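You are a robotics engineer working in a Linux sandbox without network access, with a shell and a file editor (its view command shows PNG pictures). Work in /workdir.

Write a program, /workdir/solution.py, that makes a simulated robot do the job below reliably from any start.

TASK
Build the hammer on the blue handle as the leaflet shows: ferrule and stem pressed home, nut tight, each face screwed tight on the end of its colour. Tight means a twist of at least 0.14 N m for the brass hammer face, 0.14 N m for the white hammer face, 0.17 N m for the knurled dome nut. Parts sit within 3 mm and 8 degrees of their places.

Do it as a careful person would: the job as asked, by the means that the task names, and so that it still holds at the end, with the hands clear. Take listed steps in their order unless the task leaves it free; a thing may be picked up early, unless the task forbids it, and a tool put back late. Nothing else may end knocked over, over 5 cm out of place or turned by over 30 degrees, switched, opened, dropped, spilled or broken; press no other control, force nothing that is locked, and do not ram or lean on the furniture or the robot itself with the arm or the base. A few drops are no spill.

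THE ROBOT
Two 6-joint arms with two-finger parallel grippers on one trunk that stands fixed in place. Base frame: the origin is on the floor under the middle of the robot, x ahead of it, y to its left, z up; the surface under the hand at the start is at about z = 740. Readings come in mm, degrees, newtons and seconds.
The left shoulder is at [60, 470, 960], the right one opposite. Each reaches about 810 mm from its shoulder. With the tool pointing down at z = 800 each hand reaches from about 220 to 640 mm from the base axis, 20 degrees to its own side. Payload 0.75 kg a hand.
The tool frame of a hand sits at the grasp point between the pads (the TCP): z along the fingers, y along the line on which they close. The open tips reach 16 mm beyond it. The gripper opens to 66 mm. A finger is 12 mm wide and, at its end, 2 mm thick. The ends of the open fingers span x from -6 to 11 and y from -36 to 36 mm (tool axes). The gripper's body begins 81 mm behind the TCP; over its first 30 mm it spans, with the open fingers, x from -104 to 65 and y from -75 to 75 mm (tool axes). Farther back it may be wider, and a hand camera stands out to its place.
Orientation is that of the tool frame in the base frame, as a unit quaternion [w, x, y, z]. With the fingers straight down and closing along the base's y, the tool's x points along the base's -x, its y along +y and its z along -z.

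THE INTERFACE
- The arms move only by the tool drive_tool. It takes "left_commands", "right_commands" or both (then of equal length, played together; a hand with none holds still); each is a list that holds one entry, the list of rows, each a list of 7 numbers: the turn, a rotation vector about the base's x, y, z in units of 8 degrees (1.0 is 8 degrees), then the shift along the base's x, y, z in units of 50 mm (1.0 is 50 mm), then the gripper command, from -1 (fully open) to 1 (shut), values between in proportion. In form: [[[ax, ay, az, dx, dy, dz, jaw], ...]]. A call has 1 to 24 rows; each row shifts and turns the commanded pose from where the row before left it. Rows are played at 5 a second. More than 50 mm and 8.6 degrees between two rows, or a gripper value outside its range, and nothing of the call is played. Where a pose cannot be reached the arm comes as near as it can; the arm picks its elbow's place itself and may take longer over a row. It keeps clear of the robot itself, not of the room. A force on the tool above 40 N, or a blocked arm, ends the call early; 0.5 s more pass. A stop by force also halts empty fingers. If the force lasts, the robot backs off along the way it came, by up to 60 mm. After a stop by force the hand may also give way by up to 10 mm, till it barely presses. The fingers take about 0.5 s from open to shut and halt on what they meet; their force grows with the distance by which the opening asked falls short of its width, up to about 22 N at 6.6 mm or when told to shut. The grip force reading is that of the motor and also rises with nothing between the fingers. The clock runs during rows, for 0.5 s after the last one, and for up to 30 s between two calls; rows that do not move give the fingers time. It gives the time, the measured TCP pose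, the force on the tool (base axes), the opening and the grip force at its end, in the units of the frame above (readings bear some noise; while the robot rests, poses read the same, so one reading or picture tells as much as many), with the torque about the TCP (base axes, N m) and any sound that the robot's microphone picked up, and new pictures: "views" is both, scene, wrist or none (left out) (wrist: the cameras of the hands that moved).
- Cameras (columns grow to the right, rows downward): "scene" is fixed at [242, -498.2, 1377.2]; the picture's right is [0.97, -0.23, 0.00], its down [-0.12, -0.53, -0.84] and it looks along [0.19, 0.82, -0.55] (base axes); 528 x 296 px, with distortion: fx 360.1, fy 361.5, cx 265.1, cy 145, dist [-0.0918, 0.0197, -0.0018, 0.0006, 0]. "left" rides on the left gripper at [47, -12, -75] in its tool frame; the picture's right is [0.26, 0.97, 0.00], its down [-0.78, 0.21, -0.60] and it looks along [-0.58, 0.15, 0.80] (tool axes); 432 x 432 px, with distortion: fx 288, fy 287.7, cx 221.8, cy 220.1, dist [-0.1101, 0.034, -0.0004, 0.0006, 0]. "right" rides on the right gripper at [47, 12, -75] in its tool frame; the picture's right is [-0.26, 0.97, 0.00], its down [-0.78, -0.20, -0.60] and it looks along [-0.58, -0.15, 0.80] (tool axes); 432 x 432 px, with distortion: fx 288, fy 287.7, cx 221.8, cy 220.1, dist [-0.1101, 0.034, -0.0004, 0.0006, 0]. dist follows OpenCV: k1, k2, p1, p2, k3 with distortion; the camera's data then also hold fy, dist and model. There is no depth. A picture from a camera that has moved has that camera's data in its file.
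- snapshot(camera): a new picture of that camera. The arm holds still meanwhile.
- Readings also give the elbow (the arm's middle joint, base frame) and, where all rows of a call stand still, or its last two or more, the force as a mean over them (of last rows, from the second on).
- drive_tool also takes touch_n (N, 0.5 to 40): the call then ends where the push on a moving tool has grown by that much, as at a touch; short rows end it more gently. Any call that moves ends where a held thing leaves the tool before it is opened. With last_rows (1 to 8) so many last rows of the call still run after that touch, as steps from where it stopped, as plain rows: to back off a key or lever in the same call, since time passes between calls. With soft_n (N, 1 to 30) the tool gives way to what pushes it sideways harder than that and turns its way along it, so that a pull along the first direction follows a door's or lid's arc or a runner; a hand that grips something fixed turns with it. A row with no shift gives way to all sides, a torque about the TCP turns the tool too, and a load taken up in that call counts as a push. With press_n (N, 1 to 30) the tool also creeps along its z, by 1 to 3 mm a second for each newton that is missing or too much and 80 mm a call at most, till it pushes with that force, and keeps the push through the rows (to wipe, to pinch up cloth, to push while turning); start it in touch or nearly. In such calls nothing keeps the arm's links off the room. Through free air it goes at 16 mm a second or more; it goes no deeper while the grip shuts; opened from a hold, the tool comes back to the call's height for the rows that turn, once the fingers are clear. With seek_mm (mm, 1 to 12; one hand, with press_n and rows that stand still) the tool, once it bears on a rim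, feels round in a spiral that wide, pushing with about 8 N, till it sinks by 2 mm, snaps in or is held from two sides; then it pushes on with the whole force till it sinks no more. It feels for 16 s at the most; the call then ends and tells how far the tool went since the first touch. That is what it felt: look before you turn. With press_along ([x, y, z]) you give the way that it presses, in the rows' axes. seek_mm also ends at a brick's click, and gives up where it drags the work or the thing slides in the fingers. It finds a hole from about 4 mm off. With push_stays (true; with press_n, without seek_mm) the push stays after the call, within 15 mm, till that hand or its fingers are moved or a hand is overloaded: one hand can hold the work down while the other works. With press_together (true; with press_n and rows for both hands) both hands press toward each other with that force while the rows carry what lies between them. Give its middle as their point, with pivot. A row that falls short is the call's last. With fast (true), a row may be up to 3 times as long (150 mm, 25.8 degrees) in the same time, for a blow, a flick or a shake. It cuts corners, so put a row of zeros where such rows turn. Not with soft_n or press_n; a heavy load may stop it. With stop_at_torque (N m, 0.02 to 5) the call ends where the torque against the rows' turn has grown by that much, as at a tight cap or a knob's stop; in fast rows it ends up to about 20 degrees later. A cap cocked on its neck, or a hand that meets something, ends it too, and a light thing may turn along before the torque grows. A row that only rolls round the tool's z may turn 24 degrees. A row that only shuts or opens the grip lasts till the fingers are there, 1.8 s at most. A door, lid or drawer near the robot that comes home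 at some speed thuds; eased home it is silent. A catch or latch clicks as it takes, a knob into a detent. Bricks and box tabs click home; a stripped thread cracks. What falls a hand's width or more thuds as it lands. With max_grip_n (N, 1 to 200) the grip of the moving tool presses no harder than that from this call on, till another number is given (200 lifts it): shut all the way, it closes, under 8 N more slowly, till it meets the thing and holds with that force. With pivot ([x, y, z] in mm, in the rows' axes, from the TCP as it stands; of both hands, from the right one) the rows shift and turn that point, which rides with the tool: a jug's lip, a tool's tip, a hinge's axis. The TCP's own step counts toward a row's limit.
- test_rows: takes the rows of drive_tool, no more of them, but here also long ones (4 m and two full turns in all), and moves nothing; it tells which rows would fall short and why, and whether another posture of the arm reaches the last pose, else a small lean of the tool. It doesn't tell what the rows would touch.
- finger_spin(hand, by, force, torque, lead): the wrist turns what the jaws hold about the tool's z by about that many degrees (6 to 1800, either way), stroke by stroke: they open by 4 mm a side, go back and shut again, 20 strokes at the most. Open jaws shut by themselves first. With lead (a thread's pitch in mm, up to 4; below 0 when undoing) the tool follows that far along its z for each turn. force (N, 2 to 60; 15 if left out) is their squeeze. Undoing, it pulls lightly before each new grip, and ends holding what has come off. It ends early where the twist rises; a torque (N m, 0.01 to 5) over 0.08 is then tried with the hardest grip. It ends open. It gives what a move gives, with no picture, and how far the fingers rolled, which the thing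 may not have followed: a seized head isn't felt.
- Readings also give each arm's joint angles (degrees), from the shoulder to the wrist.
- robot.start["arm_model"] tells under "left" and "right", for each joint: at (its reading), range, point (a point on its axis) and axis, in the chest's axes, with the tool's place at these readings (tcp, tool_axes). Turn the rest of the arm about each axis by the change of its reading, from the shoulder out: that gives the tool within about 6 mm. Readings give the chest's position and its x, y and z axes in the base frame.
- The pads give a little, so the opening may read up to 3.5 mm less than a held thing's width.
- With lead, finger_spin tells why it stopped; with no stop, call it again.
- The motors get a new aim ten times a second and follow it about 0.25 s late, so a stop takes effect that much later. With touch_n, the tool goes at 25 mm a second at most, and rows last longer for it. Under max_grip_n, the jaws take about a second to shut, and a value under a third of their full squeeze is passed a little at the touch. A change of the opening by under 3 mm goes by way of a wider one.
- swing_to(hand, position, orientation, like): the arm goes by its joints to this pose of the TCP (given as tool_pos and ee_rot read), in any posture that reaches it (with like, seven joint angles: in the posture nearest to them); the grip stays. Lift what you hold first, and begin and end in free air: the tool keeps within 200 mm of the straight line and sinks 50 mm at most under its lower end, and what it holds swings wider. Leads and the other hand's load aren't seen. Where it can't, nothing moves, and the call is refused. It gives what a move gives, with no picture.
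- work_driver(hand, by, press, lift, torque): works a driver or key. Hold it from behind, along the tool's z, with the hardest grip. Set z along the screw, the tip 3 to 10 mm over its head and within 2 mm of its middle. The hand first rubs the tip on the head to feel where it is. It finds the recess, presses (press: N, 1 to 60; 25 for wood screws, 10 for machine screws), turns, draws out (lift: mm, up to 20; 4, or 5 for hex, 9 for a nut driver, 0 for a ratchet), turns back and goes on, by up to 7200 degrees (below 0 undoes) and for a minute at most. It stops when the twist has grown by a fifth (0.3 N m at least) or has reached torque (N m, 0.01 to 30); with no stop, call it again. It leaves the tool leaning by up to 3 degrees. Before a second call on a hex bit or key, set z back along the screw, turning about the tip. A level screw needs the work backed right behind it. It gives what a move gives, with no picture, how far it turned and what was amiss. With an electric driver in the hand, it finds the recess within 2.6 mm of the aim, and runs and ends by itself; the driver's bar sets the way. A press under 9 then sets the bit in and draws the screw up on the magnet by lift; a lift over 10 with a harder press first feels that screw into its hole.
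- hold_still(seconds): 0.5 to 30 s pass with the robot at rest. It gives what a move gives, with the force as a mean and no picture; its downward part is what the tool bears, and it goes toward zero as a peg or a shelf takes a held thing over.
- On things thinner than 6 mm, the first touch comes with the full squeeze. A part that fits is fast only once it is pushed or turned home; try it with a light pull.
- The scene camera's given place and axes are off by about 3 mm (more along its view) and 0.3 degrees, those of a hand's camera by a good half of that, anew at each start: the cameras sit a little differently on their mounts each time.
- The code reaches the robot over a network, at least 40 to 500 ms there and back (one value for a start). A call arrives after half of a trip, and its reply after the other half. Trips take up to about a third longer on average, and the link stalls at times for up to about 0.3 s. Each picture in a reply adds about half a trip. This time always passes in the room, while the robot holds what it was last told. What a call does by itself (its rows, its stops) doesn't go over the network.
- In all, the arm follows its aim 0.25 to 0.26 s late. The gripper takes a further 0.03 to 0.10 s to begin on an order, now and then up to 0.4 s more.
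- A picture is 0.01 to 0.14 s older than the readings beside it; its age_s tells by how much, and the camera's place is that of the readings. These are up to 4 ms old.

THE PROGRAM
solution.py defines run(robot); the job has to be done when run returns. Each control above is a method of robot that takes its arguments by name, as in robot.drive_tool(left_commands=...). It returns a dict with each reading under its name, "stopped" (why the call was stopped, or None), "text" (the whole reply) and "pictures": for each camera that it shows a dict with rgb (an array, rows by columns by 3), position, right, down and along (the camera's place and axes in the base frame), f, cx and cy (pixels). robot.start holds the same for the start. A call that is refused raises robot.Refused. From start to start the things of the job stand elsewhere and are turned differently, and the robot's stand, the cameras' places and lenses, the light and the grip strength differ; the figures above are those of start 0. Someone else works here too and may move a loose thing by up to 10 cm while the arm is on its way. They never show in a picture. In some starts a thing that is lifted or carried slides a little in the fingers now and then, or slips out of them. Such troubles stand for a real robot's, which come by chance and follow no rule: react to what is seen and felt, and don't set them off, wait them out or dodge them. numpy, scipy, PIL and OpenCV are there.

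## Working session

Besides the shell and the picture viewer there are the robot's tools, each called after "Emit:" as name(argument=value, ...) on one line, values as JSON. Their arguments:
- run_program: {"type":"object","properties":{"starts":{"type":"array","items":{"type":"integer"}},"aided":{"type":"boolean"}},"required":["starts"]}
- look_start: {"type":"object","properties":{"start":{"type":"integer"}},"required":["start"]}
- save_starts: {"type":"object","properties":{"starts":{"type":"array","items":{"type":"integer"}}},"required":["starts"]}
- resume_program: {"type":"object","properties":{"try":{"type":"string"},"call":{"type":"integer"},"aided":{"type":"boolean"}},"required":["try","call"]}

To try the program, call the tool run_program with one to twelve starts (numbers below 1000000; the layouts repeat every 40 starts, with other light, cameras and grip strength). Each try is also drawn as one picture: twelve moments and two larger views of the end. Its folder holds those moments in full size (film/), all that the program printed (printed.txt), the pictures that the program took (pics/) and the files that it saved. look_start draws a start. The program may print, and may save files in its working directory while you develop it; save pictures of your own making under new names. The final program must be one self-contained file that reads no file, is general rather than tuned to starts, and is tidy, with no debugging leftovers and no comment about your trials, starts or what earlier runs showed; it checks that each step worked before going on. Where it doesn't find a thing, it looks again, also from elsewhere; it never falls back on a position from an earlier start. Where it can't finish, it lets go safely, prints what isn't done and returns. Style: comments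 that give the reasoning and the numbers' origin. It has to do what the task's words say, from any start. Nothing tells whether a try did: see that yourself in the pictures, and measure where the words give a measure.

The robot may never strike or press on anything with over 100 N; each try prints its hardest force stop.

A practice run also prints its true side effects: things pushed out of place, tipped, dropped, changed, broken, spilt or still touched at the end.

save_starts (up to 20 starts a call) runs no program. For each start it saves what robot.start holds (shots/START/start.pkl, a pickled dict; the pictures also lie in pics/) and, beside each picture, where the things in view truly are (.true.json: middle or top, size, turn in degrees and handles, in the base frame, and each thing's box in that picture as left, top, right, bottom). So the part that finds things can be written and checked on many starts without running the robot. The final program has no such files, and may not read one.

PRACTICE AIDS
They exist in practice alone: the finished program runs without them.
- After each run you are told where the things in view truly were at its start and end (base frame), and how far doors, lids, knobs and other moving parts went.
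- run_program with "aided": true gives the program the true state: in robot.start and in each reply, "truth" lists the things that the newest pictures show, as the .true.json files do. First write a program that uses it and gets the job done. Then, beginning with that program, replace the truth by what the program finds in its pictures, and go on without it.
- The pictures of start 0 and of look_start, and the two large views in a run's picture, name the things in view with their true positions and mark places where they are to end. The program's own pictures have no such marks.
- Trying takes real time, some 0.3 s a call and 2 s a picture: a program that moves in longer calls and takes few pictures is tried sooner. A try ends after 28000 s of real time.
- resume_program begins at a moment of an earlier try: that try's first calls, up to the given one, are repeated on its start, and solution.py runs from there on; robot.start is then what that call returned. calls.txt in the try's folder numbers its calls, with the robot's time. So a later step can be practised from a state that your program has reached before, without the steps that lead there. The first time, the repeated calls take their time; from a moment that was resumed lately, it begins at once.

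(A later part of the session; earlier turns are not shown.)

```bash
cd /workdir && cat src/d_linkage.py src/e_arm.py
```

```text
# ---------------------------------------------------------------------------------- kinematics
# Both arms are alike. The link sizes are those of robot.start["arm_model"]; the angles here all
# count counter-clockwise about the link's own z or y, and poses are taken from the shoulder.

UPPER_ARM, FOREARM, WRIST_TO_TCP = np.array([60.0, 0.0, 300.0]), 300.0, 199.7
# The joints' ranges less a margin. The elbow stays short of straight (11), the wrist's bend away
# from 0, where its two rolls swap, and the upper arm does not lean back into the robot's stand.
JOINT_LOW = np.array([-100.0, -14.0, 28.0, -168.0, 14.0, -168.0])
JOINT_HIGH = np.array([100.0, 68.0, 160.0, 168.0, 119.0, 168.0])


def links(joints):
    """The poses of upper arm, forearm and tool."""
    a = np.moveaxis(np.asarray(joints, float), -1, 0)
    upper = turn(Z, a[0]) @ turn(Y, a[1])
    fore = upper @ shift(UPPER_ARM) @ turn(Y, a[2]) @ turn(Z, a[3])
    return upper, fore, fore @ shift(FOREARM * Z) @ turn(Y, a[4]) @ turn(Z, a[5]) @ shift(WRIST_TO_TCP * Z)


def joints_for(tool):
    """The angles that give this pose with the elbow up; beyond reach the elbow comes out straight."""
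    wrist = tool[..., :3, 3] - WRIST_TO_TCP * tool[..., :3, 2]
    length, crank = norm(UPPER_ARM), np.arctan2(UPPER_ARM[0], UPPER_ARM[2])
    bend = np.arccos(np.clip((norm(wrist, axis=-1) ** 2 - length ** 2 - FOREARM ** 2) / (2 * length * FOREARM), -1, 1))
    lean = (np.arctan2(norm(wrist[..., :2], axis=-1), wrist[..., 2])
            - np.arctan2(FOREARM * np.sin(bend), length + FOREARM * np.cos(bend)))
    arm = np.degrees([np.arctan2(wrist[..., 1], wrist[..., 0]), lean - crank, bend + crank])
    rest = turn(Y, -arm[1] - arm[2]) @ turn(Z, -arm[0]) @ tool
    hand = np.degrees([np.arctan2(rest[..., 1, 2], rest[..., 0, 2]), np.arccos(np.clip(rest[..., 2, 2], -1, 1)),
                       np.arctan2(rest[..., 2, 1], -rest[..., 2, 0])])
    return np.moveaxis(np.r_[arm, hand], 0, -1)


def leeway(joints):
    """How far the joint nearest to its limit is from it."""
    return np.minimum(joints - JOINT_LOW, JOINT_HIGH - joints).min(axis=-1)


class Calibration:
    """Where an arm's tool truly is in the bench frame, learnt from its camera's sightings of the bench.

    The error has 18 parts: a twist of the shoulder, a zero for each joint and a twist of the tool.
    """
    PRIOR = np.diag(np.r_[15, 15, 15, 0.7, 0.7, 2, 1, 1, 1, 4, 4, 4, 1.5, 1.5, 2.5, 0.3, 0.3, 0.3] ** -2.0)
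    REST = spread(0.4, 0.08)  # what those parts leave unexplained

    def __init__(self, shoulder):
        self.shoulder = shoulder
        self.error, self.covariance = np.zeros(18), inv(self.PRIOR)
        self.sightings = []

    def links(self, joints, error=None):
        error = self.error if error is None else error
        root = self.shoulder @ twist(error[..., :6])
        upper, fore, tool = links(joints + error[..., 6:12])
        return root @ upper, root @ fore, root @ tool @ twist(error[..., 12:])

    def tool(self, joints, error=None):
        return self.links(joints, error)[2]

    def joints(self, tool):
        root = self.shoulder @ twist(self.error[:6])
        return joints_for(inv(root) @ tool @ inv(twist(self.error[12:]))) - self.error[6:12]

    def slopes(self, joints):
        """The tool's twist, in its own frame, per unit of each part of the error."""
        nudged = self.tool(joints[..., None, :], self.error + NUDGE * np.eye(18))
        return np.swapaxes(untwist(inv(self.tool(joints))[..., None, :, :] @ nudged), -1, -2) / NUDGE

    def doubt(self, joints):
        """The covariance of the tool's pose."""
        slopes = self.slopes(joints)
        return slopes @ self.covariance @ slopes.T + self.REST

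    def add(self, joints, tool, information):
        """Takes in one sighting. One that disagrees with the others loses its weight."""
        self.sightings.append((joints, tool, np.linalg.solve(np.eye(6) + information @ self.REST, information)))
        joints, tools, information = map(np.array, zip(*self.sightings))
        for tolerance in (1e4, 100, 15, 15):
            miss, slopes = untwist(inv(self.tool(joints)) @ tools), self.slopes(joints)
            surprise = np.einsum("ni,nij,nj->n", miss, information, miss)
            weighted = information @ slopes / (1 + surprise / tolerance)[:, None, None]
            self.covariance = inv(np.einsum("nij,nik->jk", slopes, weighted) + self.PRIOR)
            self.error = self.error + self.covariance @ (np.einsum("ni,nij->j", miss, weighted) - self.PRIOR @ self.error)
# ---------------------------------------------------------------------------------------- arms

WIDE_OPEN = 66


class Arm:
    """One arm with its gripper and camera. Poses given to it are true ones, in the bench frame."""
    # By how much each joint's command leads it when it comes to rest from a falling and from a
    # rising move. Friction and weight cause this; the arm refines the numbers with every move.
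    LEAD = np.array([[-0.25, -1.8, -0.9, -0.15, -0.2, -0.3], [0.25, -0.5, -0.4, 0.15, 0.2, 0.3]])
    FOREARM_POINTS, LINK_RADIUS = np.outer(np.linspace(0, FOREARM, 9), Z), 45
    UPPER_SOLID = Solid.box((-45, 105), (-50, 50), (0, 345))
    FORE_SOLID = Solid.box((-45, 45), (-45, 45), (-30, FOREARM + 30))
    TRAVEL_GAP = 25
    STIFFNESS = np.array([43, 265, 227, 10, 37, 10])  # N m per radian, from force readings against leads

    def __init__(self, cell, name, shoulder):
        self.cell, self.name, self.shoulder = cell, name, shoulder
        self.calibration = Calibration(inv(cell.bench) @ shoulder)
        self.command, self.lead, self.rising = self.joints, self.LEAD.copy(), np.zeros(6, int)
        self.jaw = -1.0
        self.mount = inv(self.read_pose) @ View(cell.reply["pictures"][name]).pose
        self.views = deque(maxlen=12)
        self.held, self.grip = None, None  # the part in the hand, and its pose in the tool frame

    # Readings

    def reading(self, key):
        return np.array(self.cell.reply[f"{self.name}_{key}"])

    @property
    def read_pose(self):
        return pose(Rotation.from_quat(np.roll(self.reading("ee_rot"), -1)).as_matrix(), self.reading("tool_pos"))

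    @property
    def joints(self):
        return joints_for(inv(self.shoulder) @ self.read_pose)

    @property
    def tool(self):
        return self.calibration.tool(self.joints)

    @property
    def opening(self):
        return float(self.reading("gripper_width"))

    @property
    def other(self):
        return next(arm for arm in self.cell.arms if arm is not self)

    # Room to move

    def solids(self, joints=None):
        upper, fore, tool = self.calibration.links(self.joints if joints is None else joints)
        load = [solid.moved(self.grip) for solid in self.held.solids] if self.held else []
        return ([solid.moved(tool) for solid in Hand.at(round(self.opening)).solids + load]
                + [self.UPPER_SOLID.moved(upper), self.FORE_SOLID.moved(fore)])

    def clearance(self, joints, solids, opening=None, load=()):
        """The least gap between the solids and forearm, hand or load (points in the tool frame)."""
        _, fore, tool = self.calibration.links(joints)
        points, berth = Hand.at(round(self.opening if opening is None else opening)).skin
        points, berth = np.vstack([points, *load]), np.r_[berth, np.zeros(len(load))]
        hand = gaps(apply(tool, points), solids, self.TRAVEL_GAP + 6) - berth
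        arm = gaps(apply(fore, self.FOREARM_POINTS), solids, self.TRAVEL_GAP + self.LINK_RADIUS + 1) - self.LINK_RADIUS
        return np.minimum(hand.min(axis=-1), arm.min(axis=-1))

    def awkwardness(self, tools, solids, opening):
        """A cost for each column of tool poses, passed one after the other; infinite where they cannot be."""
        joints = self.calibration.joints(tools)
        slack, gap = leeway(joints).min(axis=0), np.full(joints.shape[1], -99.0)
        slack[np.ptp(joints, axis=0).max(axis=1) > 90] = -1  # the wrist would flip on the way
        if np.any(slack > 0):
            gap[slack > 0] = self.clearance(joints[:, slack > 0], solids, opening).min(axis=0)
        cost = risk(gap) + np.exp(-slack.clip(0) / 6) + sweep(joints[0], self.joints) / 4000
        return np.where(gap > -0.5, cost, np.inf)

    def route(self, goal):
        """Joint postures that lead to the goal clear of everything; less clear only near the two ends."""
        start, solids = self.joints, self.cell.solids() + self.other.solids()
        load = apply(self.grip, self.held.skin) if self.held else ()
        ends = np.array([start, goal])
        end_gaps = self.clearance(ends, solids, load=load)

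        def is_free(a, b, widening):
            path = np.linspace(a, b, int(sweep(a, b) / 20) + 3)
            needed = np.min(end_gaps - 2 + widening * sweep(path[:, None], ends), axis=1).clip(None, self.TRAVEL_GAP)
            return all(np.all(self.clearance(path[k::3], solids, load=load) >= needed[k::3]) for k in range(3))

        if is_free(start, goal, 0.15):
            return [goal]
        random, tools = np.random.default_rng(0), self.calibration.tool(ends)
        steps = shift(np.outer([30, 70, 120, 190], Z))[:, None]
        away = self.calibration.joints(np.r_[steps @ tools, tools @ inv(steps)])
        about = start + random.random((100, 1)) * (goal - start) + random.normal((0, -15, 0, 0, 0, 0), 18, (100, 6))
        stops = np.r_[away.reshape(-1, 6), about].clip(JOINT_LOW, JOINT_HIGH)
        stops = np.r_[ends, stops[self.clearance(stops, solids, load=load) >= min(*end_gaps, self.TRAVEL_GAP)]]
        for widening in (0.15, 0.02):
            chain = shortest_chain(sweep(stops[:, None], stops) + 40, lambda i, j: is_free(stops[i], stops[j], widening))
            if chain:
                return list(stops[chain[1:]])
        raise Trouble(f"the {self.name} arm finds no free way")

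    # Motion

    def play(self, commands, rest=0, **options):
        """Sends commanded postures as rows, then that many rows of rest. Gives the last reply."""
        commands = np.array([self.command, *commands])
        poses = links(commands)[2]
        turns = untwist(poses[1:] @ inv(poses[:-1]))[:, 3:] / 8
        rows = np.r_[np.c_[turns, np.diff(poses[:, :3, 3], axis=0) / 50], np.zeros((rest, 6))]
        rows = np.diff((np.cumsum(rows, axis=0) / 2).round(3) * 2, axis=0, prepend=0)
        rows = np.c_[rows, np.full(len(rows), self.jaw)]
        self.command = commands[-1]
        for some in np.array_split(rows, (len(rows) - 1) // 24 + 1):
            reply = self.cell.call("drive_tool", **{f"{self.name}_commands": [some.tolist()]}, **options)
            if reply["stopped"]:
                self.command = self.joints
                if not options:
                    raise Trouble(reply["stopped"])
                break
        return reply

    def follow(self, postures, mm=40.0, degrees=7.0, rest=3, free=True, **options):
        """Moves through joint postures at that much a row, with each joint's command leading it."""
        start, commands, command = self.joints, [], self.command
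        path = paced(np.array([start, *postures]), mm, degrees)
        extreme, moving = start, np.zeros(6, bool)
        for joints in path:
            moves = abs(joints - extreme) > 0.08
            self.rising = np.where(moves, joints > extreme, self.rising)
            extreme, moving = np.where(moves, joints, extreme), moving | moves
            wanted = np.where(moving, joints + self.lead[self.rising, range(6)], command)
            commands += list(paced(np.array([command, wanted]), 48, 8.3))
            command = wanted
        reply = self.play(commands, rest, **options)
        if free and not reply["stopped"]:
            self.learn_lead(start)
        return reply

    def learn_lead(self, start):
        side, now = (self.rising, range(6)), self.joints
        surplus = (self.command - now).clip(self.LEAD[0] - 0.8, self.LEAD[1] + 0.8) - self.lead[side]
        # A joint that stuck tells only that it needs at least this lead.
        surplus[(abs(now - start) < 0.06) & ((surplus > 0) != self.rising)] = 0
        surplus /= 2  # the motors' aims scatter by a third of a degree
        self.lead[side] += surplus
        # After a long move it is the weight that has changed, which shifts both leads alike.
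        self.lead[1 - self.rising, range(6)] += surplus * min(sweep(start, now) / 60, 1)
        band = np.diff(self.lead, axis=0)[0].clip(*np.outer((0.4, 2), np.diff(self.LEAD, axis=0)))
        self.lead[1 - self.rising, range(6)] = self.lead[side] - (2 * self.rising - 1) * band

    def travel(self, goal):
        """Goes to a pose or a posture by a free way."""
        goal = self.calibration.joints(goal) if np.ndim(goal) == 2 else np.asarray(goal, float)
        self.follow(self.route(goal), rest=4)

    def glide(self, goal, mm=10.0, **options):
        """Goes to a pose on the straight way."""
        return self.follow(self.calibration.joints(between(self.tool, goal, np.linspace(0.1, 1, 10))), mm, 4, **options)

    def aim(self, command):
        """Sets the commanded posture outright. Rows only add to it, and each with a millimetre's scatter."""
        goal = self.shoulder @ links(command)[2]
        self.cell.call("swing_to", hand=self.name, position=goal[:3, 3].tolist(),
                       orientation=np.roll(Rotation.from_matrix(goal[:3, :3]).as_quat(), 1).tolist(),
                       like=self.reading("joint angles").tolist())
        self.command = command

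    def place(self, point, line):
        """Where a point of the tool is in a pose's frame, and its shift there for a degree of each joint."""
        here, *moved = apply(inv(line) @ self.calibration.tool(self.joints + np.eye(7, 6, -1) / 10), point)
        return here, 10 * (moved - here).T

    def bend(self, point, line):
        """The turn of the wrist that brings the point onto the pose's z axis; the wrist sticks least."""
        here, slopes = self.place(point, line)
        return np.r_[0, 0, 0, np.linalg.lstsq(slopes[:2, 3:5], -here[:2], rcond=0.2)[0].clip(-1.5, 1.5), 0]

    def centre(self, point, line, within, tries=4):
        for _ in range(tries):
            if norm(self.place(point, line)[0][:2]) > within:
                self.play([self.command + 0.8 * self.bend(point, line)], rest=1)

    def stroke(self, point, line):
        """The joints' turns that take the point 1 mm down the pose's z axis: by the shoulder alone where it can."""
        slopes = self.place(point, line)[1]
        if angle(slopes[:, 1], -Z) < 12:
            return np.eye(6)[1] / -slopes[2, 1]
        return self.calibration.joints(shift(-line[:3, 2]) @ self.tool) - self.joints

    def advance(self, point, line, level):
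        """A short move along the pose's z axis, till the point would be at that level."""
        way = self.place(point, line)[0][2] - level
        self.follow([self.joints + way * self.stroke(point, line)], 5, free=False)

    def peck(self, point, line, way):
        """Draws back that far, corrects the aim while clear, and comes on again."""
        back = -way * self.stroke(point, line)
        back += np.sign(back) * (abs(back) > 0.1) * np.diff(self.lead, axis=0)[0]
        bend = 0.7 * self.bend(point, line)
        self.play(self.command + np.outer([0.5, 1, 1, 1, 1, 0.45, 0.2, 0], back) + np.outer([0, 0, 0, 1, 1, 1, 1, 1], bend), 2)

    def push(self, point, line, newtons):
        """Presses down the pose's z axis. Each joint is wound up by its share, so the tool keeps its lean."""
        torques = -newtons * np.degrees(self.place(point, line)[1][2]) / 1000
        wind = np.degrees(torques / self.STIFFNESS)
        goal = self.joints + wind + self.lead.mean(axis=0) + np.diff(self.lead, axis=0)[0] * wind.clip(-0.5, 0.5)
        return self.play(np.linspace(self.command, goal, 5)[1:], rest=2)

    def open(self, width):
        self.jaw = 1 - 2 * min(width, WIDE_OPEN) / WIDE_OPEN
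        self.play([self.command], rest=2)

    # Sight

    def snapshot(self):
        view = View(self.cell.call("snapshot", camera=self.name)["pictures"][self.name])
        view.joints, view.pose, view.screens = self.joints, self.tool @ self.mount, self.other.solids()
        view.fingers = [finger.moved(inv(self.mount)) for finger in Hand.at(round(self.opening)).fingers]
        self.views.append(view)
        return view

    def look(self):
        """A picture, which also refines the calibration."""
        view = self.snapshot()
        self.sight_bench(view)
        return view

    def sight_bench(self, view):
        tool, doubt = self.calibration.tool(view.joints), self.calibration.doubt(view.joints)
        view.pose, reaches = tool @ self.mount, (4, 2, 2)
        slack = np.sqrt(np.trace(doubt[3:, 3:]) + np.trace(doubt[:3, :3]) / 25)  # 5 mm look like a degree
        if slack > 0.5:
            span = min(3 * slack, 10)
            pans = np.arange(-span, span, 0.75)
            view.pose = best_camera(view, view.pose @ turn(grid(pans, pans, pans[::2])), 3)
            tool, doubt, reaches = view.pose @ inv(self.mount), spread(2 * span, span / 2), (10, 7, 4, 2, 2)
        fit = Fit(Bench, np.eye(4), [view], 9 * doubt, reaches, tool, self.cell.loose_solids() + self.cell.hammer_solids())
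        if fit.count * fit.support > 15 and fit.support > 0.45:
            self.calibration.add(view.joints, inv(fit.pose) @ tool, fit.information)
        for earlier in self.views:
            earlier.pose = self.calibration.tool(earlier.joints) @ self.mount
        return fit

    def sight_load(self):
        """Sees how the part lies in the fingers: it may have slid along the pads or swung between them."""
        part, view = self.held, self.look()
        if self.opening < min(part.width / 2, 5):
            raise Trouble(f"the {part.name} is no longer in the {self.name} hand")
        pivot = self.tool @ shift(apply(self.grip, part.hold))
        poses = pivot @ turn(Y, np.arange(-24, 25, 4)) @ inv(pivot) @ self.tool @ self.grip
        slides = grid(np.arange(-8, 8, 0.7), [0], np.arange(-6, part.approach / 3.5, 0.7)) @ pivot[:3, :3].T
        starts = [self.tool @ self.grip, *peaks(scan(part.shape, poses, slides, [view]), poses, slides, 6)]
        fit = max((Fit(part.shape, start, [view], spread((2, 0.5, 2), (3, 6, 2)), (4, 3, 2, 2), pivot) for start in starts),
                  key=lambda fit: fit.support - 0.005 * norm(apply(fit.pose, part.hold) - pivot[:3, 3]))
        if fit.support > 0.55:
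            self.grip = inv(self.tool) @ fit.pose
        return fit

    def find_mount(self, views):
        """Finds the camera's true place on the hand by the open fingers, which are in every picture."""
        hand, bare = Hand.at(WIDE_OPEN), [copy(view) for view in views]
        for view in bare:
            view.pose, view.screens, view.fingers = self.mount, [], []
        fit = Fit(hand, np.eye(4), bare, spread(3, 0.3), (14, 8, 4, 2, 2), self.mount)
        self.mount = inv(fit.pose) @ self.mount
        for view in views:
            view.fingers = [finger.moved(inv(self.mount)) for finger in hand.fingers]
        return fit


def risk(gap):
    """The cost of passing that close. A unit of cost stands for about one failure in a hundred."""
    return 20 * np.exp(-np.maximum(gap, -1) / 2)


def sweep(a, b):
    """About how far the hand's farthest-moving point goes between two postures."""
    return norm((a - b) * (9, 9, 7, 3.5, 3.5, 2), axis=-1)  # mm for each degree of each joint


def shortest_chain(lengths, is_free):
    """The stops from 0 to 1: the shortest chain is tried, and a blocked leg struck out, till one is free."""
    known_free = set()
    for _ in range(400):
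        before, chain = dijkstra(lengths, indices=0, return_predecessors=True)[1], [1]
        while chain[0] > 0:
            chain.insert(0, before[chain[0]])
        if chain[0] < 0:
            break
        for leg in zip(chain, chain[1:]):
            if leg not in known_free and not is_free(*leg):
                lengths[leg] = lengths[leg[::-1]] = 0
                break
            known_free.add(leg)
        else:
            return chain
    return None


def paced(postures, mm, degrees):
    """Postures along a path, the first left out, with at most that much tool motion between them."""
    dense = np.concatenate([np.linspace(a, b, int(sweep(a, b) / 15) + 2) for a, b in zip(postures, postures[1:])])
    tools = links(dense)[2]
    steps = untwist(inv(tools[:-1]) @ tools[1:])
    rows = np.r_[0, np.cumsum(np.maximum(norm(steps[:, :3], axis=1) / mm, norm(steps[:, 3:], axis=1) / degrees))]
    marks = np.linspace(0, rows[-1], int(rows[-1]) + 2)[1:]
    return np.stack([np.interp(marks, rows, column) for column in dense.T], axis=1)
```

```bash
cd /workdir && cat src/f_parts.py src/g_cell.py src/i_handling.py src/j_mounting.py
```

```text
# --------------------------------------------------------------------------------------- parts
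# A grip is a part's pose in the tool frame. Its pitch is the hand's lean from the part's axis:
# 0 from above, 180 from below. With an upright grip a part can be mounted or stood down; with
# an overturned one it is handed to the other hand.

UPRIGHT, OVERTURNED = np.arange(-50, 51, 10), np.r_[-165:-89:15, 90:181:15]


def pitch_of(grip):
    return angle(grip[..., :3, 2], -Z)


class Part:
    """A part of the hammer.

    seat: its pose on the handle. ledges: how far before the seat it can catch on an edge.
    hold: the height and the width of the part where the pads meet it, and how far beyond the TCP that is.
    pose: where it was last seen or left; None while that is unknown.
    """

    def __init__(self, name, shape, seat, ledges, hold, snaps=False, torque=0.0, solids=None):
        self.name, self.shape, self.seat, self.ledges, self.snaps, self.torque = name, shape, seat, ledges, snaps, torque
        self.hold, self.width, self.depth = hold[0] * Z, hold[1], hold[2]
        self.solids = solids or [Solid.cylinder(shape.radius, (0, shape.length))]
        self.skin = np.concatenate([solid.skin(8) for solid in self.solids])
        self.widest = 2 * self.skin[self.skin[:, 2] > hold[0], 0].max()  # what the open fingers pass over
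        self.approach = 33 + shape.length - hold[0]  # from so far off the fingertips are well clear of it
        self.pose, self.mounted = None, False
        # For each way to grip it: the grip, and a cost for how poor it is. Rolls leave its shape as it is.
        if shape is HEAD:
            self.rolls = np.eye(4)[None]
            ways = [(self.grip(pitch) @ turn(Z, flat), 0) for pitch, flat in grid(UPRIGHT, (90, -90))]
        else:
            self.rolls = turn(Z, np.arange(0, 360, 7.5))
            ways = [(self.grip(pitch), 0.3 * (abs(pitch) > 60)) for pitch in (*UPRIGHT, *OVERTURNED)]
            ways += [(shift(-3 * Z) @ self.grip(pitch), 0) for pitch in OVERTURNED]  # on its side it may squirt out
        if shape not in (HEAD, STEM):
            ways += [(self.rim_grip(pitch, skew), 1.5 + (skew / 10) ** 2)
                     for pitch, skew in grid((*range(-40, 41, 10), *range(150, 211, 10)), range(-14, 15, 7))]
        self.grips, self.grip_costs = map(np.array, zip(*ways))

    def grip(self, pitch):
        """A part that is to be screwed lies near the axis of the wrist's roll, any other in the pads' middle."""
        aside = 0.8 if pitch == 0 and self.torque else Hand.PAD_X
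        return shift((aside, 0, self.depth)) @ turn(Y, 180 + pitch) @ shift(-self.hold)

    def rim_grip(self, pitch, skew):
        """A makeshift to get the part out of a tight spot: the higher fingertip is 5 mm below its rim."""
        rims = self.shape.outside[self.shape.outside[:, 0] > 0.9 * self.shape.radius, 1]
        height, depth = rims.max() - 3 if pitch < 90 else 3, Hand.TIP - 2 - self.shape.radius * np.radians(abs(skew))
        return shift((Hand.PAD_X, 0, depth)) @ turn(X, skew) @ turn(Y, 180 + pitch) @ shift(-height * Z)


def make_handle():
    return Part("handle", NECK, np.eye(4), [], (118, 28.2, 8), solids=[Bench.handle, Bench.neck])


def make_parts():
    """The parts in the leaflet's order. Each seat is the top of what comes before."""
    stem = [Solid.cylinder(7, (0, 30)), Solid.cylinder(13.5, (30, 33)), Solid.cylinder(5, (33, 104))]
    head = [Solid.box((-14, 14), (-25, 25), (0, 26)), Solid.box((-4, 4), (-32, 32), (9, 17))]
    white_end, brass_end = shift(190.7 * Z) @ [WHITE_END, BRASS_END]
    return [Part("ferrule", FERRULE, shift(141.5 * Z), [12], (7, 27.9, 13.6), snaps=True),
            Part("stem", STEM, shift(123.6 * Z), [30], (43, 9.8, 11), snaps=True, solids=stem),
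            Part("sleeve", SLEEVE, shift(156.7 * Z), [71, 57], (20, 17, 9)),
            Part("head", HEAD, shift(190.7 * Z), [37, 23], (14, 28, 8.5), solids=head),
            Part("nut", NUT, shift(216.7 * Z), [11], (6, 23.7, 12.5), torque=0.17),
            Part("brass face", BRASS_FACE, brass_end, [7.3], (8.7, 28, 10.5), torque=0.14),
            Part("white face", WHITE_FACE, white_end, [7.3], (8.7, 28, 10.5), torque=0.14)]
# ---------------------------------------------------------------------------------------- cell

class Cell:
    """The robot, and all that is known of what stands round it."""
    # Upper arm upright, forearm level and turned a little inward, hand down: high and out of the way.
    PARK = {"left": (-15, 0, 85, 0, 80, 0), "right": (15, 0, 85, 0, 80, 0)}

    def __init__(self, robot):
        self.robot, self.reply, self.sounds = robot, robot.start, []
        self.parts, self.clutter, self.random = make_parts(), [], np.random.default_rng(0)
        self.handle, self.hammer = make_handle(), np.eye(4)  # the hammer's pose: it can spin and lean in its block
        self.leaflet = Leaflet.stood(LIP[0][1] + 10)  # as near as it can be, till it is seen
        self.bench = find_bench(View(robot.start["pictures"]["scene"]), 740).pose
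        chest = np.array(robot.start["chest position"])
        self.arms = [Arm(self, name, shift(chest + robot.start["arm_model"][name]["point"][1]))
                     for name in ("left", "right")]

    def call(self, control, **arguments):
        try:
            reply = getattr(self.robot, control)(**arguments)
        except self.robot.Refused as refusal:
            raise Trouble(f"{control} was refused: {refusal}") from refusal
        self.reply = {**self.reply, **reply}
        self.sounds += re.findall("[a-z]+", str(reply.get("heard") or ""))
        return reply

    def loose_solids(self, but=()):
        but = [*but, *[arm.held for arm in self.arms]]
        return self.clutter + [solid.moved(part.pose) for part in self.parts for solid in part.solids
                               if part.pose is not None and not part.mounted and part not in but]

    def hammer_solids(self, before=None):
        """The hammer as it stands, or as it will stand when that part's turn comes."""
        parts = self.parts[:self.parts.index(before)] if before else [part for part in self.parts if part.mounted]
        solids = [Bench.handle, Bench.neck] + [solid.moved(part.seat) for part in parts for solid in part.solids]
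        return [solid.moved(self.hammer) for solid in solids]

    def surroundings(self, but=(), sink=0.0):
        """All but the hammer and the arms. Fingertips may come nearer to the floors by the sink."""
        deck = Solid.box((-300, 190), (-650, 650), (700, 838)).moved(inv(self.bench))  # carries the arms
        floors = [floor.moved(shift(-sink * Z)) for floor in Bench.floors]
        return [deck, Leaflet.solid.moved(self.leaflet), *floors, *Bench.fixtures, *self.loose_solids(but)]

    def solids(self):
        return self.surroundings() + self.hammer_solids()

    def park(self, arm):
        if sweep(arm.joints, self.PARK[arm.name]) > 30:
            arm.travel(self.PARK[arm.name])
# ------------------------------------------------------------------------------------ handling

PUT_DOWN_COST, HAND_OVER_COST = 3.0, 4.0
HOVER = 22  # the gap from which a part is brought to the hammer
LIFT = 45  # clears the lip, the block and the parts that lie low
SINK = 9  # so much nearer than to other things the fingertips may come to the floor

Grasp = namedtuple("Grasp", "cost arm grip opening")


def best_seat(arm, part, grip):
    """The cost of mounting the part with this grip, and the part's pose on the hammer that suits best."""
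    seats, pitch = arm.cell.hammer @ part.seat @ part.rolls[::2], pitch_of(grip)
    if pitch > (56 if not part.torque else 35 if part.shape is NUT else 9) or part.shape is NUT and arm.name != 'left':
        return np.inf, None
    home = seats @ inv(grip)
    way = np.array([seats @ shift((part.ledges[0] + HOVER) * Z) @ inv(grip), home, home @ shift(-part.approach * Z)])
    costs = arm.awkwardness(way, arm.cell.surroundings([part]), part.width + 12) + (pitch / 28) ** 2
    return costs.min(), seats[costs.argmin()]


def later_costs(cell, part):
    """For each arm and each of the part's grips: the cost of mounting it at once, and by the best detour."""
    direct = {arm: np.array([best_seat(arm, part, grip)[0] if cost == 0 else np.inf
                             for grip, cost in zip(part.grips, part.grip_costs)]) for arm in cell.arms}
    pitches, regrasp = pitch_of(part.grips), PUT_DOWN_COST + np.min([*direct.values()])
    return direct, {arm: np.where(pitches < 60, regrasp + (pitches / 50) ** 2,
                                  HAND_OVER_COST + min(direct[arm.other][pitches.argmin()], regrasp)) for arm in cell.arms}


def best_grasp(part, pose, later, solids, every=1):
    """The best way to take the part from that pose, given what each arm's grips cost later on."""
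    best = Grasp(np.inf, None, None, None)
    for these, margin, arm in itertools.product((part.grip_costs < 1, part.grip_costs >= 1), (9, 6, 4, 2.5), later):
        costs = later[arm] + part.grip_costs + risk(margin)
        these = these & (costs < best.cost)
        grips = (part.grips[these, None] @ part.rolls[::every]).reshape(-1, 4, 4)
        tools = pose @ inv(grips)
        lean = angle(tools[:, :3, 2], -Z)
        costs = np.repeat(costs[these], len(part.rolls[::every])) + (lean / 60) ** 2
        tips = apply(tools, grid((-1.2, 8.6), (-part.width / 2, part.width / 2), [Hand.TIP]))
        hopeful = (costs < best.cost) & (lean < 62) & np.all(tips[..., 2] > Bench.height(tips) + 0.3, axis=-1)
        if hopeful.any():
            tools, opening = tools[hopeful], part.widest + 2 * margin
            way = np.array([tools @ shift(-back * Z) for back in (part.approach, 18, 0)] + [shift(LIFT * Z) @ tools])
            costs = costs[hopeful] + arm.awkwardness(way, solids, opening)
            if costs.min() < best.cost:
                best = Grasp(costs.min(), arm, grips[hopeful][costs.argmin()], opening)
    return best


def plan_grasp(cell, part, hammer, at_once=True):
    direct, detour = later_costs(cell, part)
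    later = {arm: np.minimum(direct[arm], detour[arm]) if at_once else detour[arm] for arm in cell.arms}
    return best_grasp(part, part.pose, later, cell.surroundings([part], SINK) + hammer)


def take(arm, part, tool):
    """Comes on along the fingers to that pose and shuts them on the part."""
    start, opening, tip = arm.tool, arm.opening, Hand.TIP * Z
    arm.glide(tool @ shift((22 - part.approach) * Z))
    arm.centre(tip, tool, 1.0, 3)
    arm.glide(tool @ shift(-4 * Z), 5, free=False)
    arm.centre(tip, tool, 0.8, 2)
    for _ in range(2):
        if arm.place(tip, tool)[0][2] < Hand.TIP - 1.5:
            arm.glide(tool @ shift(-0.7 * Z), free=False)  # short moves run on by about that much
    arm.centre(tip, tool, 0.8, 3)
    miss = norm(arm.place(tip, tool)[0] - tip)
    if miss < 5:
        arm.open(0)
        if part.width - 4 < arm.opening < part.widest + 4:
            arm.held, arm.grip = part, inv(arm.tool) @ part.pose
            arm.grip[1, 3] = (inv(tool) @ part.pose)[1, 3]  # the fingers draw it to their middle
            return
    found = f"stopped {miss:.0f} mm short of" if miss >= 5 else f"shut to {arm.opening:.0f} mm on"
    arm.open(opening)
    arm.glide(start)
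    raise Trouble(f"the {arm.name} hand {found} the {part.name}")


def release(arm):
    part = arm.held
    part.pose = arm.tool @ arm.grip
    arm.open(max(arm.opening, part.widest) + 14)
    arm.held = None
    arm.glide(arm.tool @ shift(-part.approach * Z))


def pick(cell, part, at_once=True):
    """Lifts the part from where it lies, after a last look from just above it."""
    for _ in range(4):
        locate(cell, part)
        _, arm, grip, opening = plan_grasp(cell, part, cell.hammer_solids(), at_once)
        if arm is None:
            part.pose = None
            raise Trouble(f"neither hand can get at the {part.name}")
        cell.park(arm.other)
        arm.open(opening)
        arm.travel(part.pose @ inv(grip) @ shift(-part.approach * Z))
        if still_there(cell, part, arm.look()):
            take(arm, part, part.pose @ inv(grip))
            arm.glide(shift(LIFT * Z) @ arm.tool)
            arm.sight_load()
            return arm
    raise Trouble(f"the {part.name} is never where it was seen")


def put_down(arm):
    """Stands the part upright on the board, where it can be taken well when its turn comes."""
    cell, part = arm.cell, arm.held
    solids, direct = cell.surroundings([part], SINK) + cell.hammer_solids(part), later_costs(cell, part)[0]
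    places = grid(np.arange(BOARD[0][0] + 30, LIP[0][0], 20), np.arange(BOARD[1][0] + 30, BOARD[1][1] - 29, 20), [0])
    places = places[gaps(places + 8 * Z, Bench.fixtures + cell.loose_solids(), 60) > 45]
    poses = (shift(places)[:, None] @ turn(Z, np.arange(0, 360, 30))).reshape(-1, 4, 4)
    tools = poses @ inv(arm.grip)
    way = np.array([shift(LIFT * Z) @ tools, tools, tools @ shift(-part.approach * Z)])
    costs = arm.awkwardness(way, solids, part.widest + 14)
    some = cell.random.permutation(np.flatnonzero(costs < costs.min() + 1))[:120]
    totals = [costs[k] + best_grasp(part, poses[k], direct, solids, 4).cost for k in some]
    if not np.isfinite(min(totals, default=np.inf)):
        raise Trouble(f"there is no place to stand the {part.name}")
    place = poses[some[np.argmin(totals)]]
    cell.park(arm.other)
    arm.travel(shift(LIFT * Z) @ place @ inv(arm.grip))
    arm.sight_load()
    arm.glide(shift(5 * Z) @ place @ inv(arm.grip))
    arm.advance(arm.grip[:3, 3], place, -3)
    release(arm)
    part.pose = place


def hand_over(giver):
    """The other hand takes the part from above, with its fingers between those of the giver."""
    cell, taker, part = giver.cell, giver.other, giver.held
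    grips = part.grip(0) @ part.rolls
    grips = grips[abs((grips @ inv(giver.grip))[:, 1, 1]).argsort()[:2]][cell.random.integers(2, size=2000)]
    middle = apply(inv(cell.bench), cell.random.uniform((300, -80, 880), (480, 80, 1100), (2000, 3)))
    poses = pose(Rotation.random(2000, cell.random).as_matrix(), middle)
    gives, takes, back = poses @ inv(giver.grip), poses @ inv(grips), shift(-part.approach * Z)
    costs = (giver.awkwardness(np.array([gives, gives @ back]), cell.solids(), WIDE_OPEN)
             + taker.awkwardness(np.array([takes @ back, takes]), cell.solids(), WIDE_OPEN))
    for k in costs.argsort()[:min(50, np.isfinite(costs).sum())]:
        if taker.clearance(taker.calibration.joints(takes[k]), giver.solids(giver.calibration.joints(gives[k]))[-2:]) > 20:
            break
    else:
        raise Trouble(f"the hands cannot meet to pass the {part.name}")
    giver.travel(gives[k])
    giver.sight_load()
    part.pose = giver.tool @ giver.grip
    taker.open(part.widest + 18)
    taker.travel(part.pose @ inv(grips[k]) @ back)
    view = taker.look()
    view.screens = [solid.moved(giver.tool) for solid in Hand.at(round(giver.opening)).fingers]
    fit = search_near(part.shape, part.pose, [view], spread(2, 1.5))
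    if fit.support > 0.5:
        part.pose = fit.pose
    take(taker, part, part.pose @ inv(grips[k]))
    release(giver)
    cell.park(giver)
    taker.sight_load()


def holder_of(cell, part):
    return next((arm for arm in cell.arms if arm.held is part), None)


def fetch(cell, part):
    """Gives the arm that holds the part, once one holds it so that it can be mounted."""
    for _ in range(8):
        arm = holder_of(cell, part) or pick(cell, part)
        if pitch_of(arm.grip) > 65:
            hand_over(arm)
        elif best_seat(arm, part, arm.grip)[0] < np.min([*later_costs(cell, part)[0].values()]) + PUT_DOWN_COST + 2:
            return arm
        else:
            put_down(arm)
    raise Trouble(f"no hand gets a good grip on the {part.name}")


def move_aside(cell, part):
    """Moves a part now if the growing hammer would bar the way to it."""
    arm = holder_of(cell, part)
    if arm is None:
        if part.pose is None or (plan_grasp(cell, part, cell.hammer_solids(part)).cost
                                 <= plan_grasp(cell, part, cell.hammer_solids(), at_once=False).cost + 1):
            return
        arm = pick(cell, part, at_once=False)
    if pitch_of(arm.grip) > 65:
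        hand_over(arm)
    put_down(holder_of(cell, part))
# ------------------------------------------------------------------------------------ mounting

def bring(arm):
    """Takes the part in the hand to just before the hammer. Gives its pose on the seat."""
    part = arm.held
    seat = best_seat(arm, part, arm.grip)[1]
    arm.travel(seat @ shift((part.ledges[0] + HOVER) * Z) @ inv(arm.grip))
    arm.sight_load()
    arm.glide(seat @ shift((part.ledges[0] + 5) * Z) @ inv(arm.grip), 5)
    arm.centre(arm.grip[:3, 3], seat, 0.8, 3)
    return seat


def pass_ledge(arm, seat, ledge):
    """Pecks at an edge, ever wider round the aim, till the part has sunk past it."""
    foot = arm.grip[:3, 3]
    if arm.place(foot, seat)[0][2] > ledge + 8:
        arm.glide(seat @ shift((ledge + 3) * Z) @ inv(arm.grip), 5, free=False)
    arm.advance(foot, seat, ledge - 6)  # about 5 N if it catches
    for count in range(30):
        if arm.place(foot, seat)[0][2] < ledge - 2.5:
            return
        arm.peck(foot, seat @ shift([*arm.cell.random.normal(0, min(0.15 * count, 1.4), 2), 0]), 10)
    raise Trouble(f"the {arm.held.name} does not go on")


def press_home(arm, seat):
    """Presses ever harder till the fit snaps. Parts slide in the fingers from about 15 N on."""
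    foot = arm.grip[:3, 3]
    for newtons in (5, 9, 13):
        arm.push(foot, seat, newtons)
        if is_fast(arm.cell):
            break
    arm.push(foot, seat, 0)


def is_fast(cell):
    """A press fit snaps as it takes, and pops if it comes loose again."""
    return cell.sounds.count("snap") > cell.sounds.count("pop")


def slide_on(cell, part):
    arm = fetch(cell, part)
    cell.park(arm.other)
    seat = bring(arm)
    cell.sounds.clear()
    for ledge in part.ledges:
        pass_ledge(arm, seat, ledge)
    foot = arm.grip[:3, 3]
    if arm.place(foot, seat)[0][2] > 9:
        arm.glide(seat @ shift(3 * Z) @ inv(arm.grip), 5, free=False)
    arm.advance(foot, seat, -4)
    if part.snaps:
        press_home(arm, seat)
    else:
        arm.push(foot, seat, 0)
    release(arm)
    part.pose, part.mounted = seat, True
    arm.look()
```

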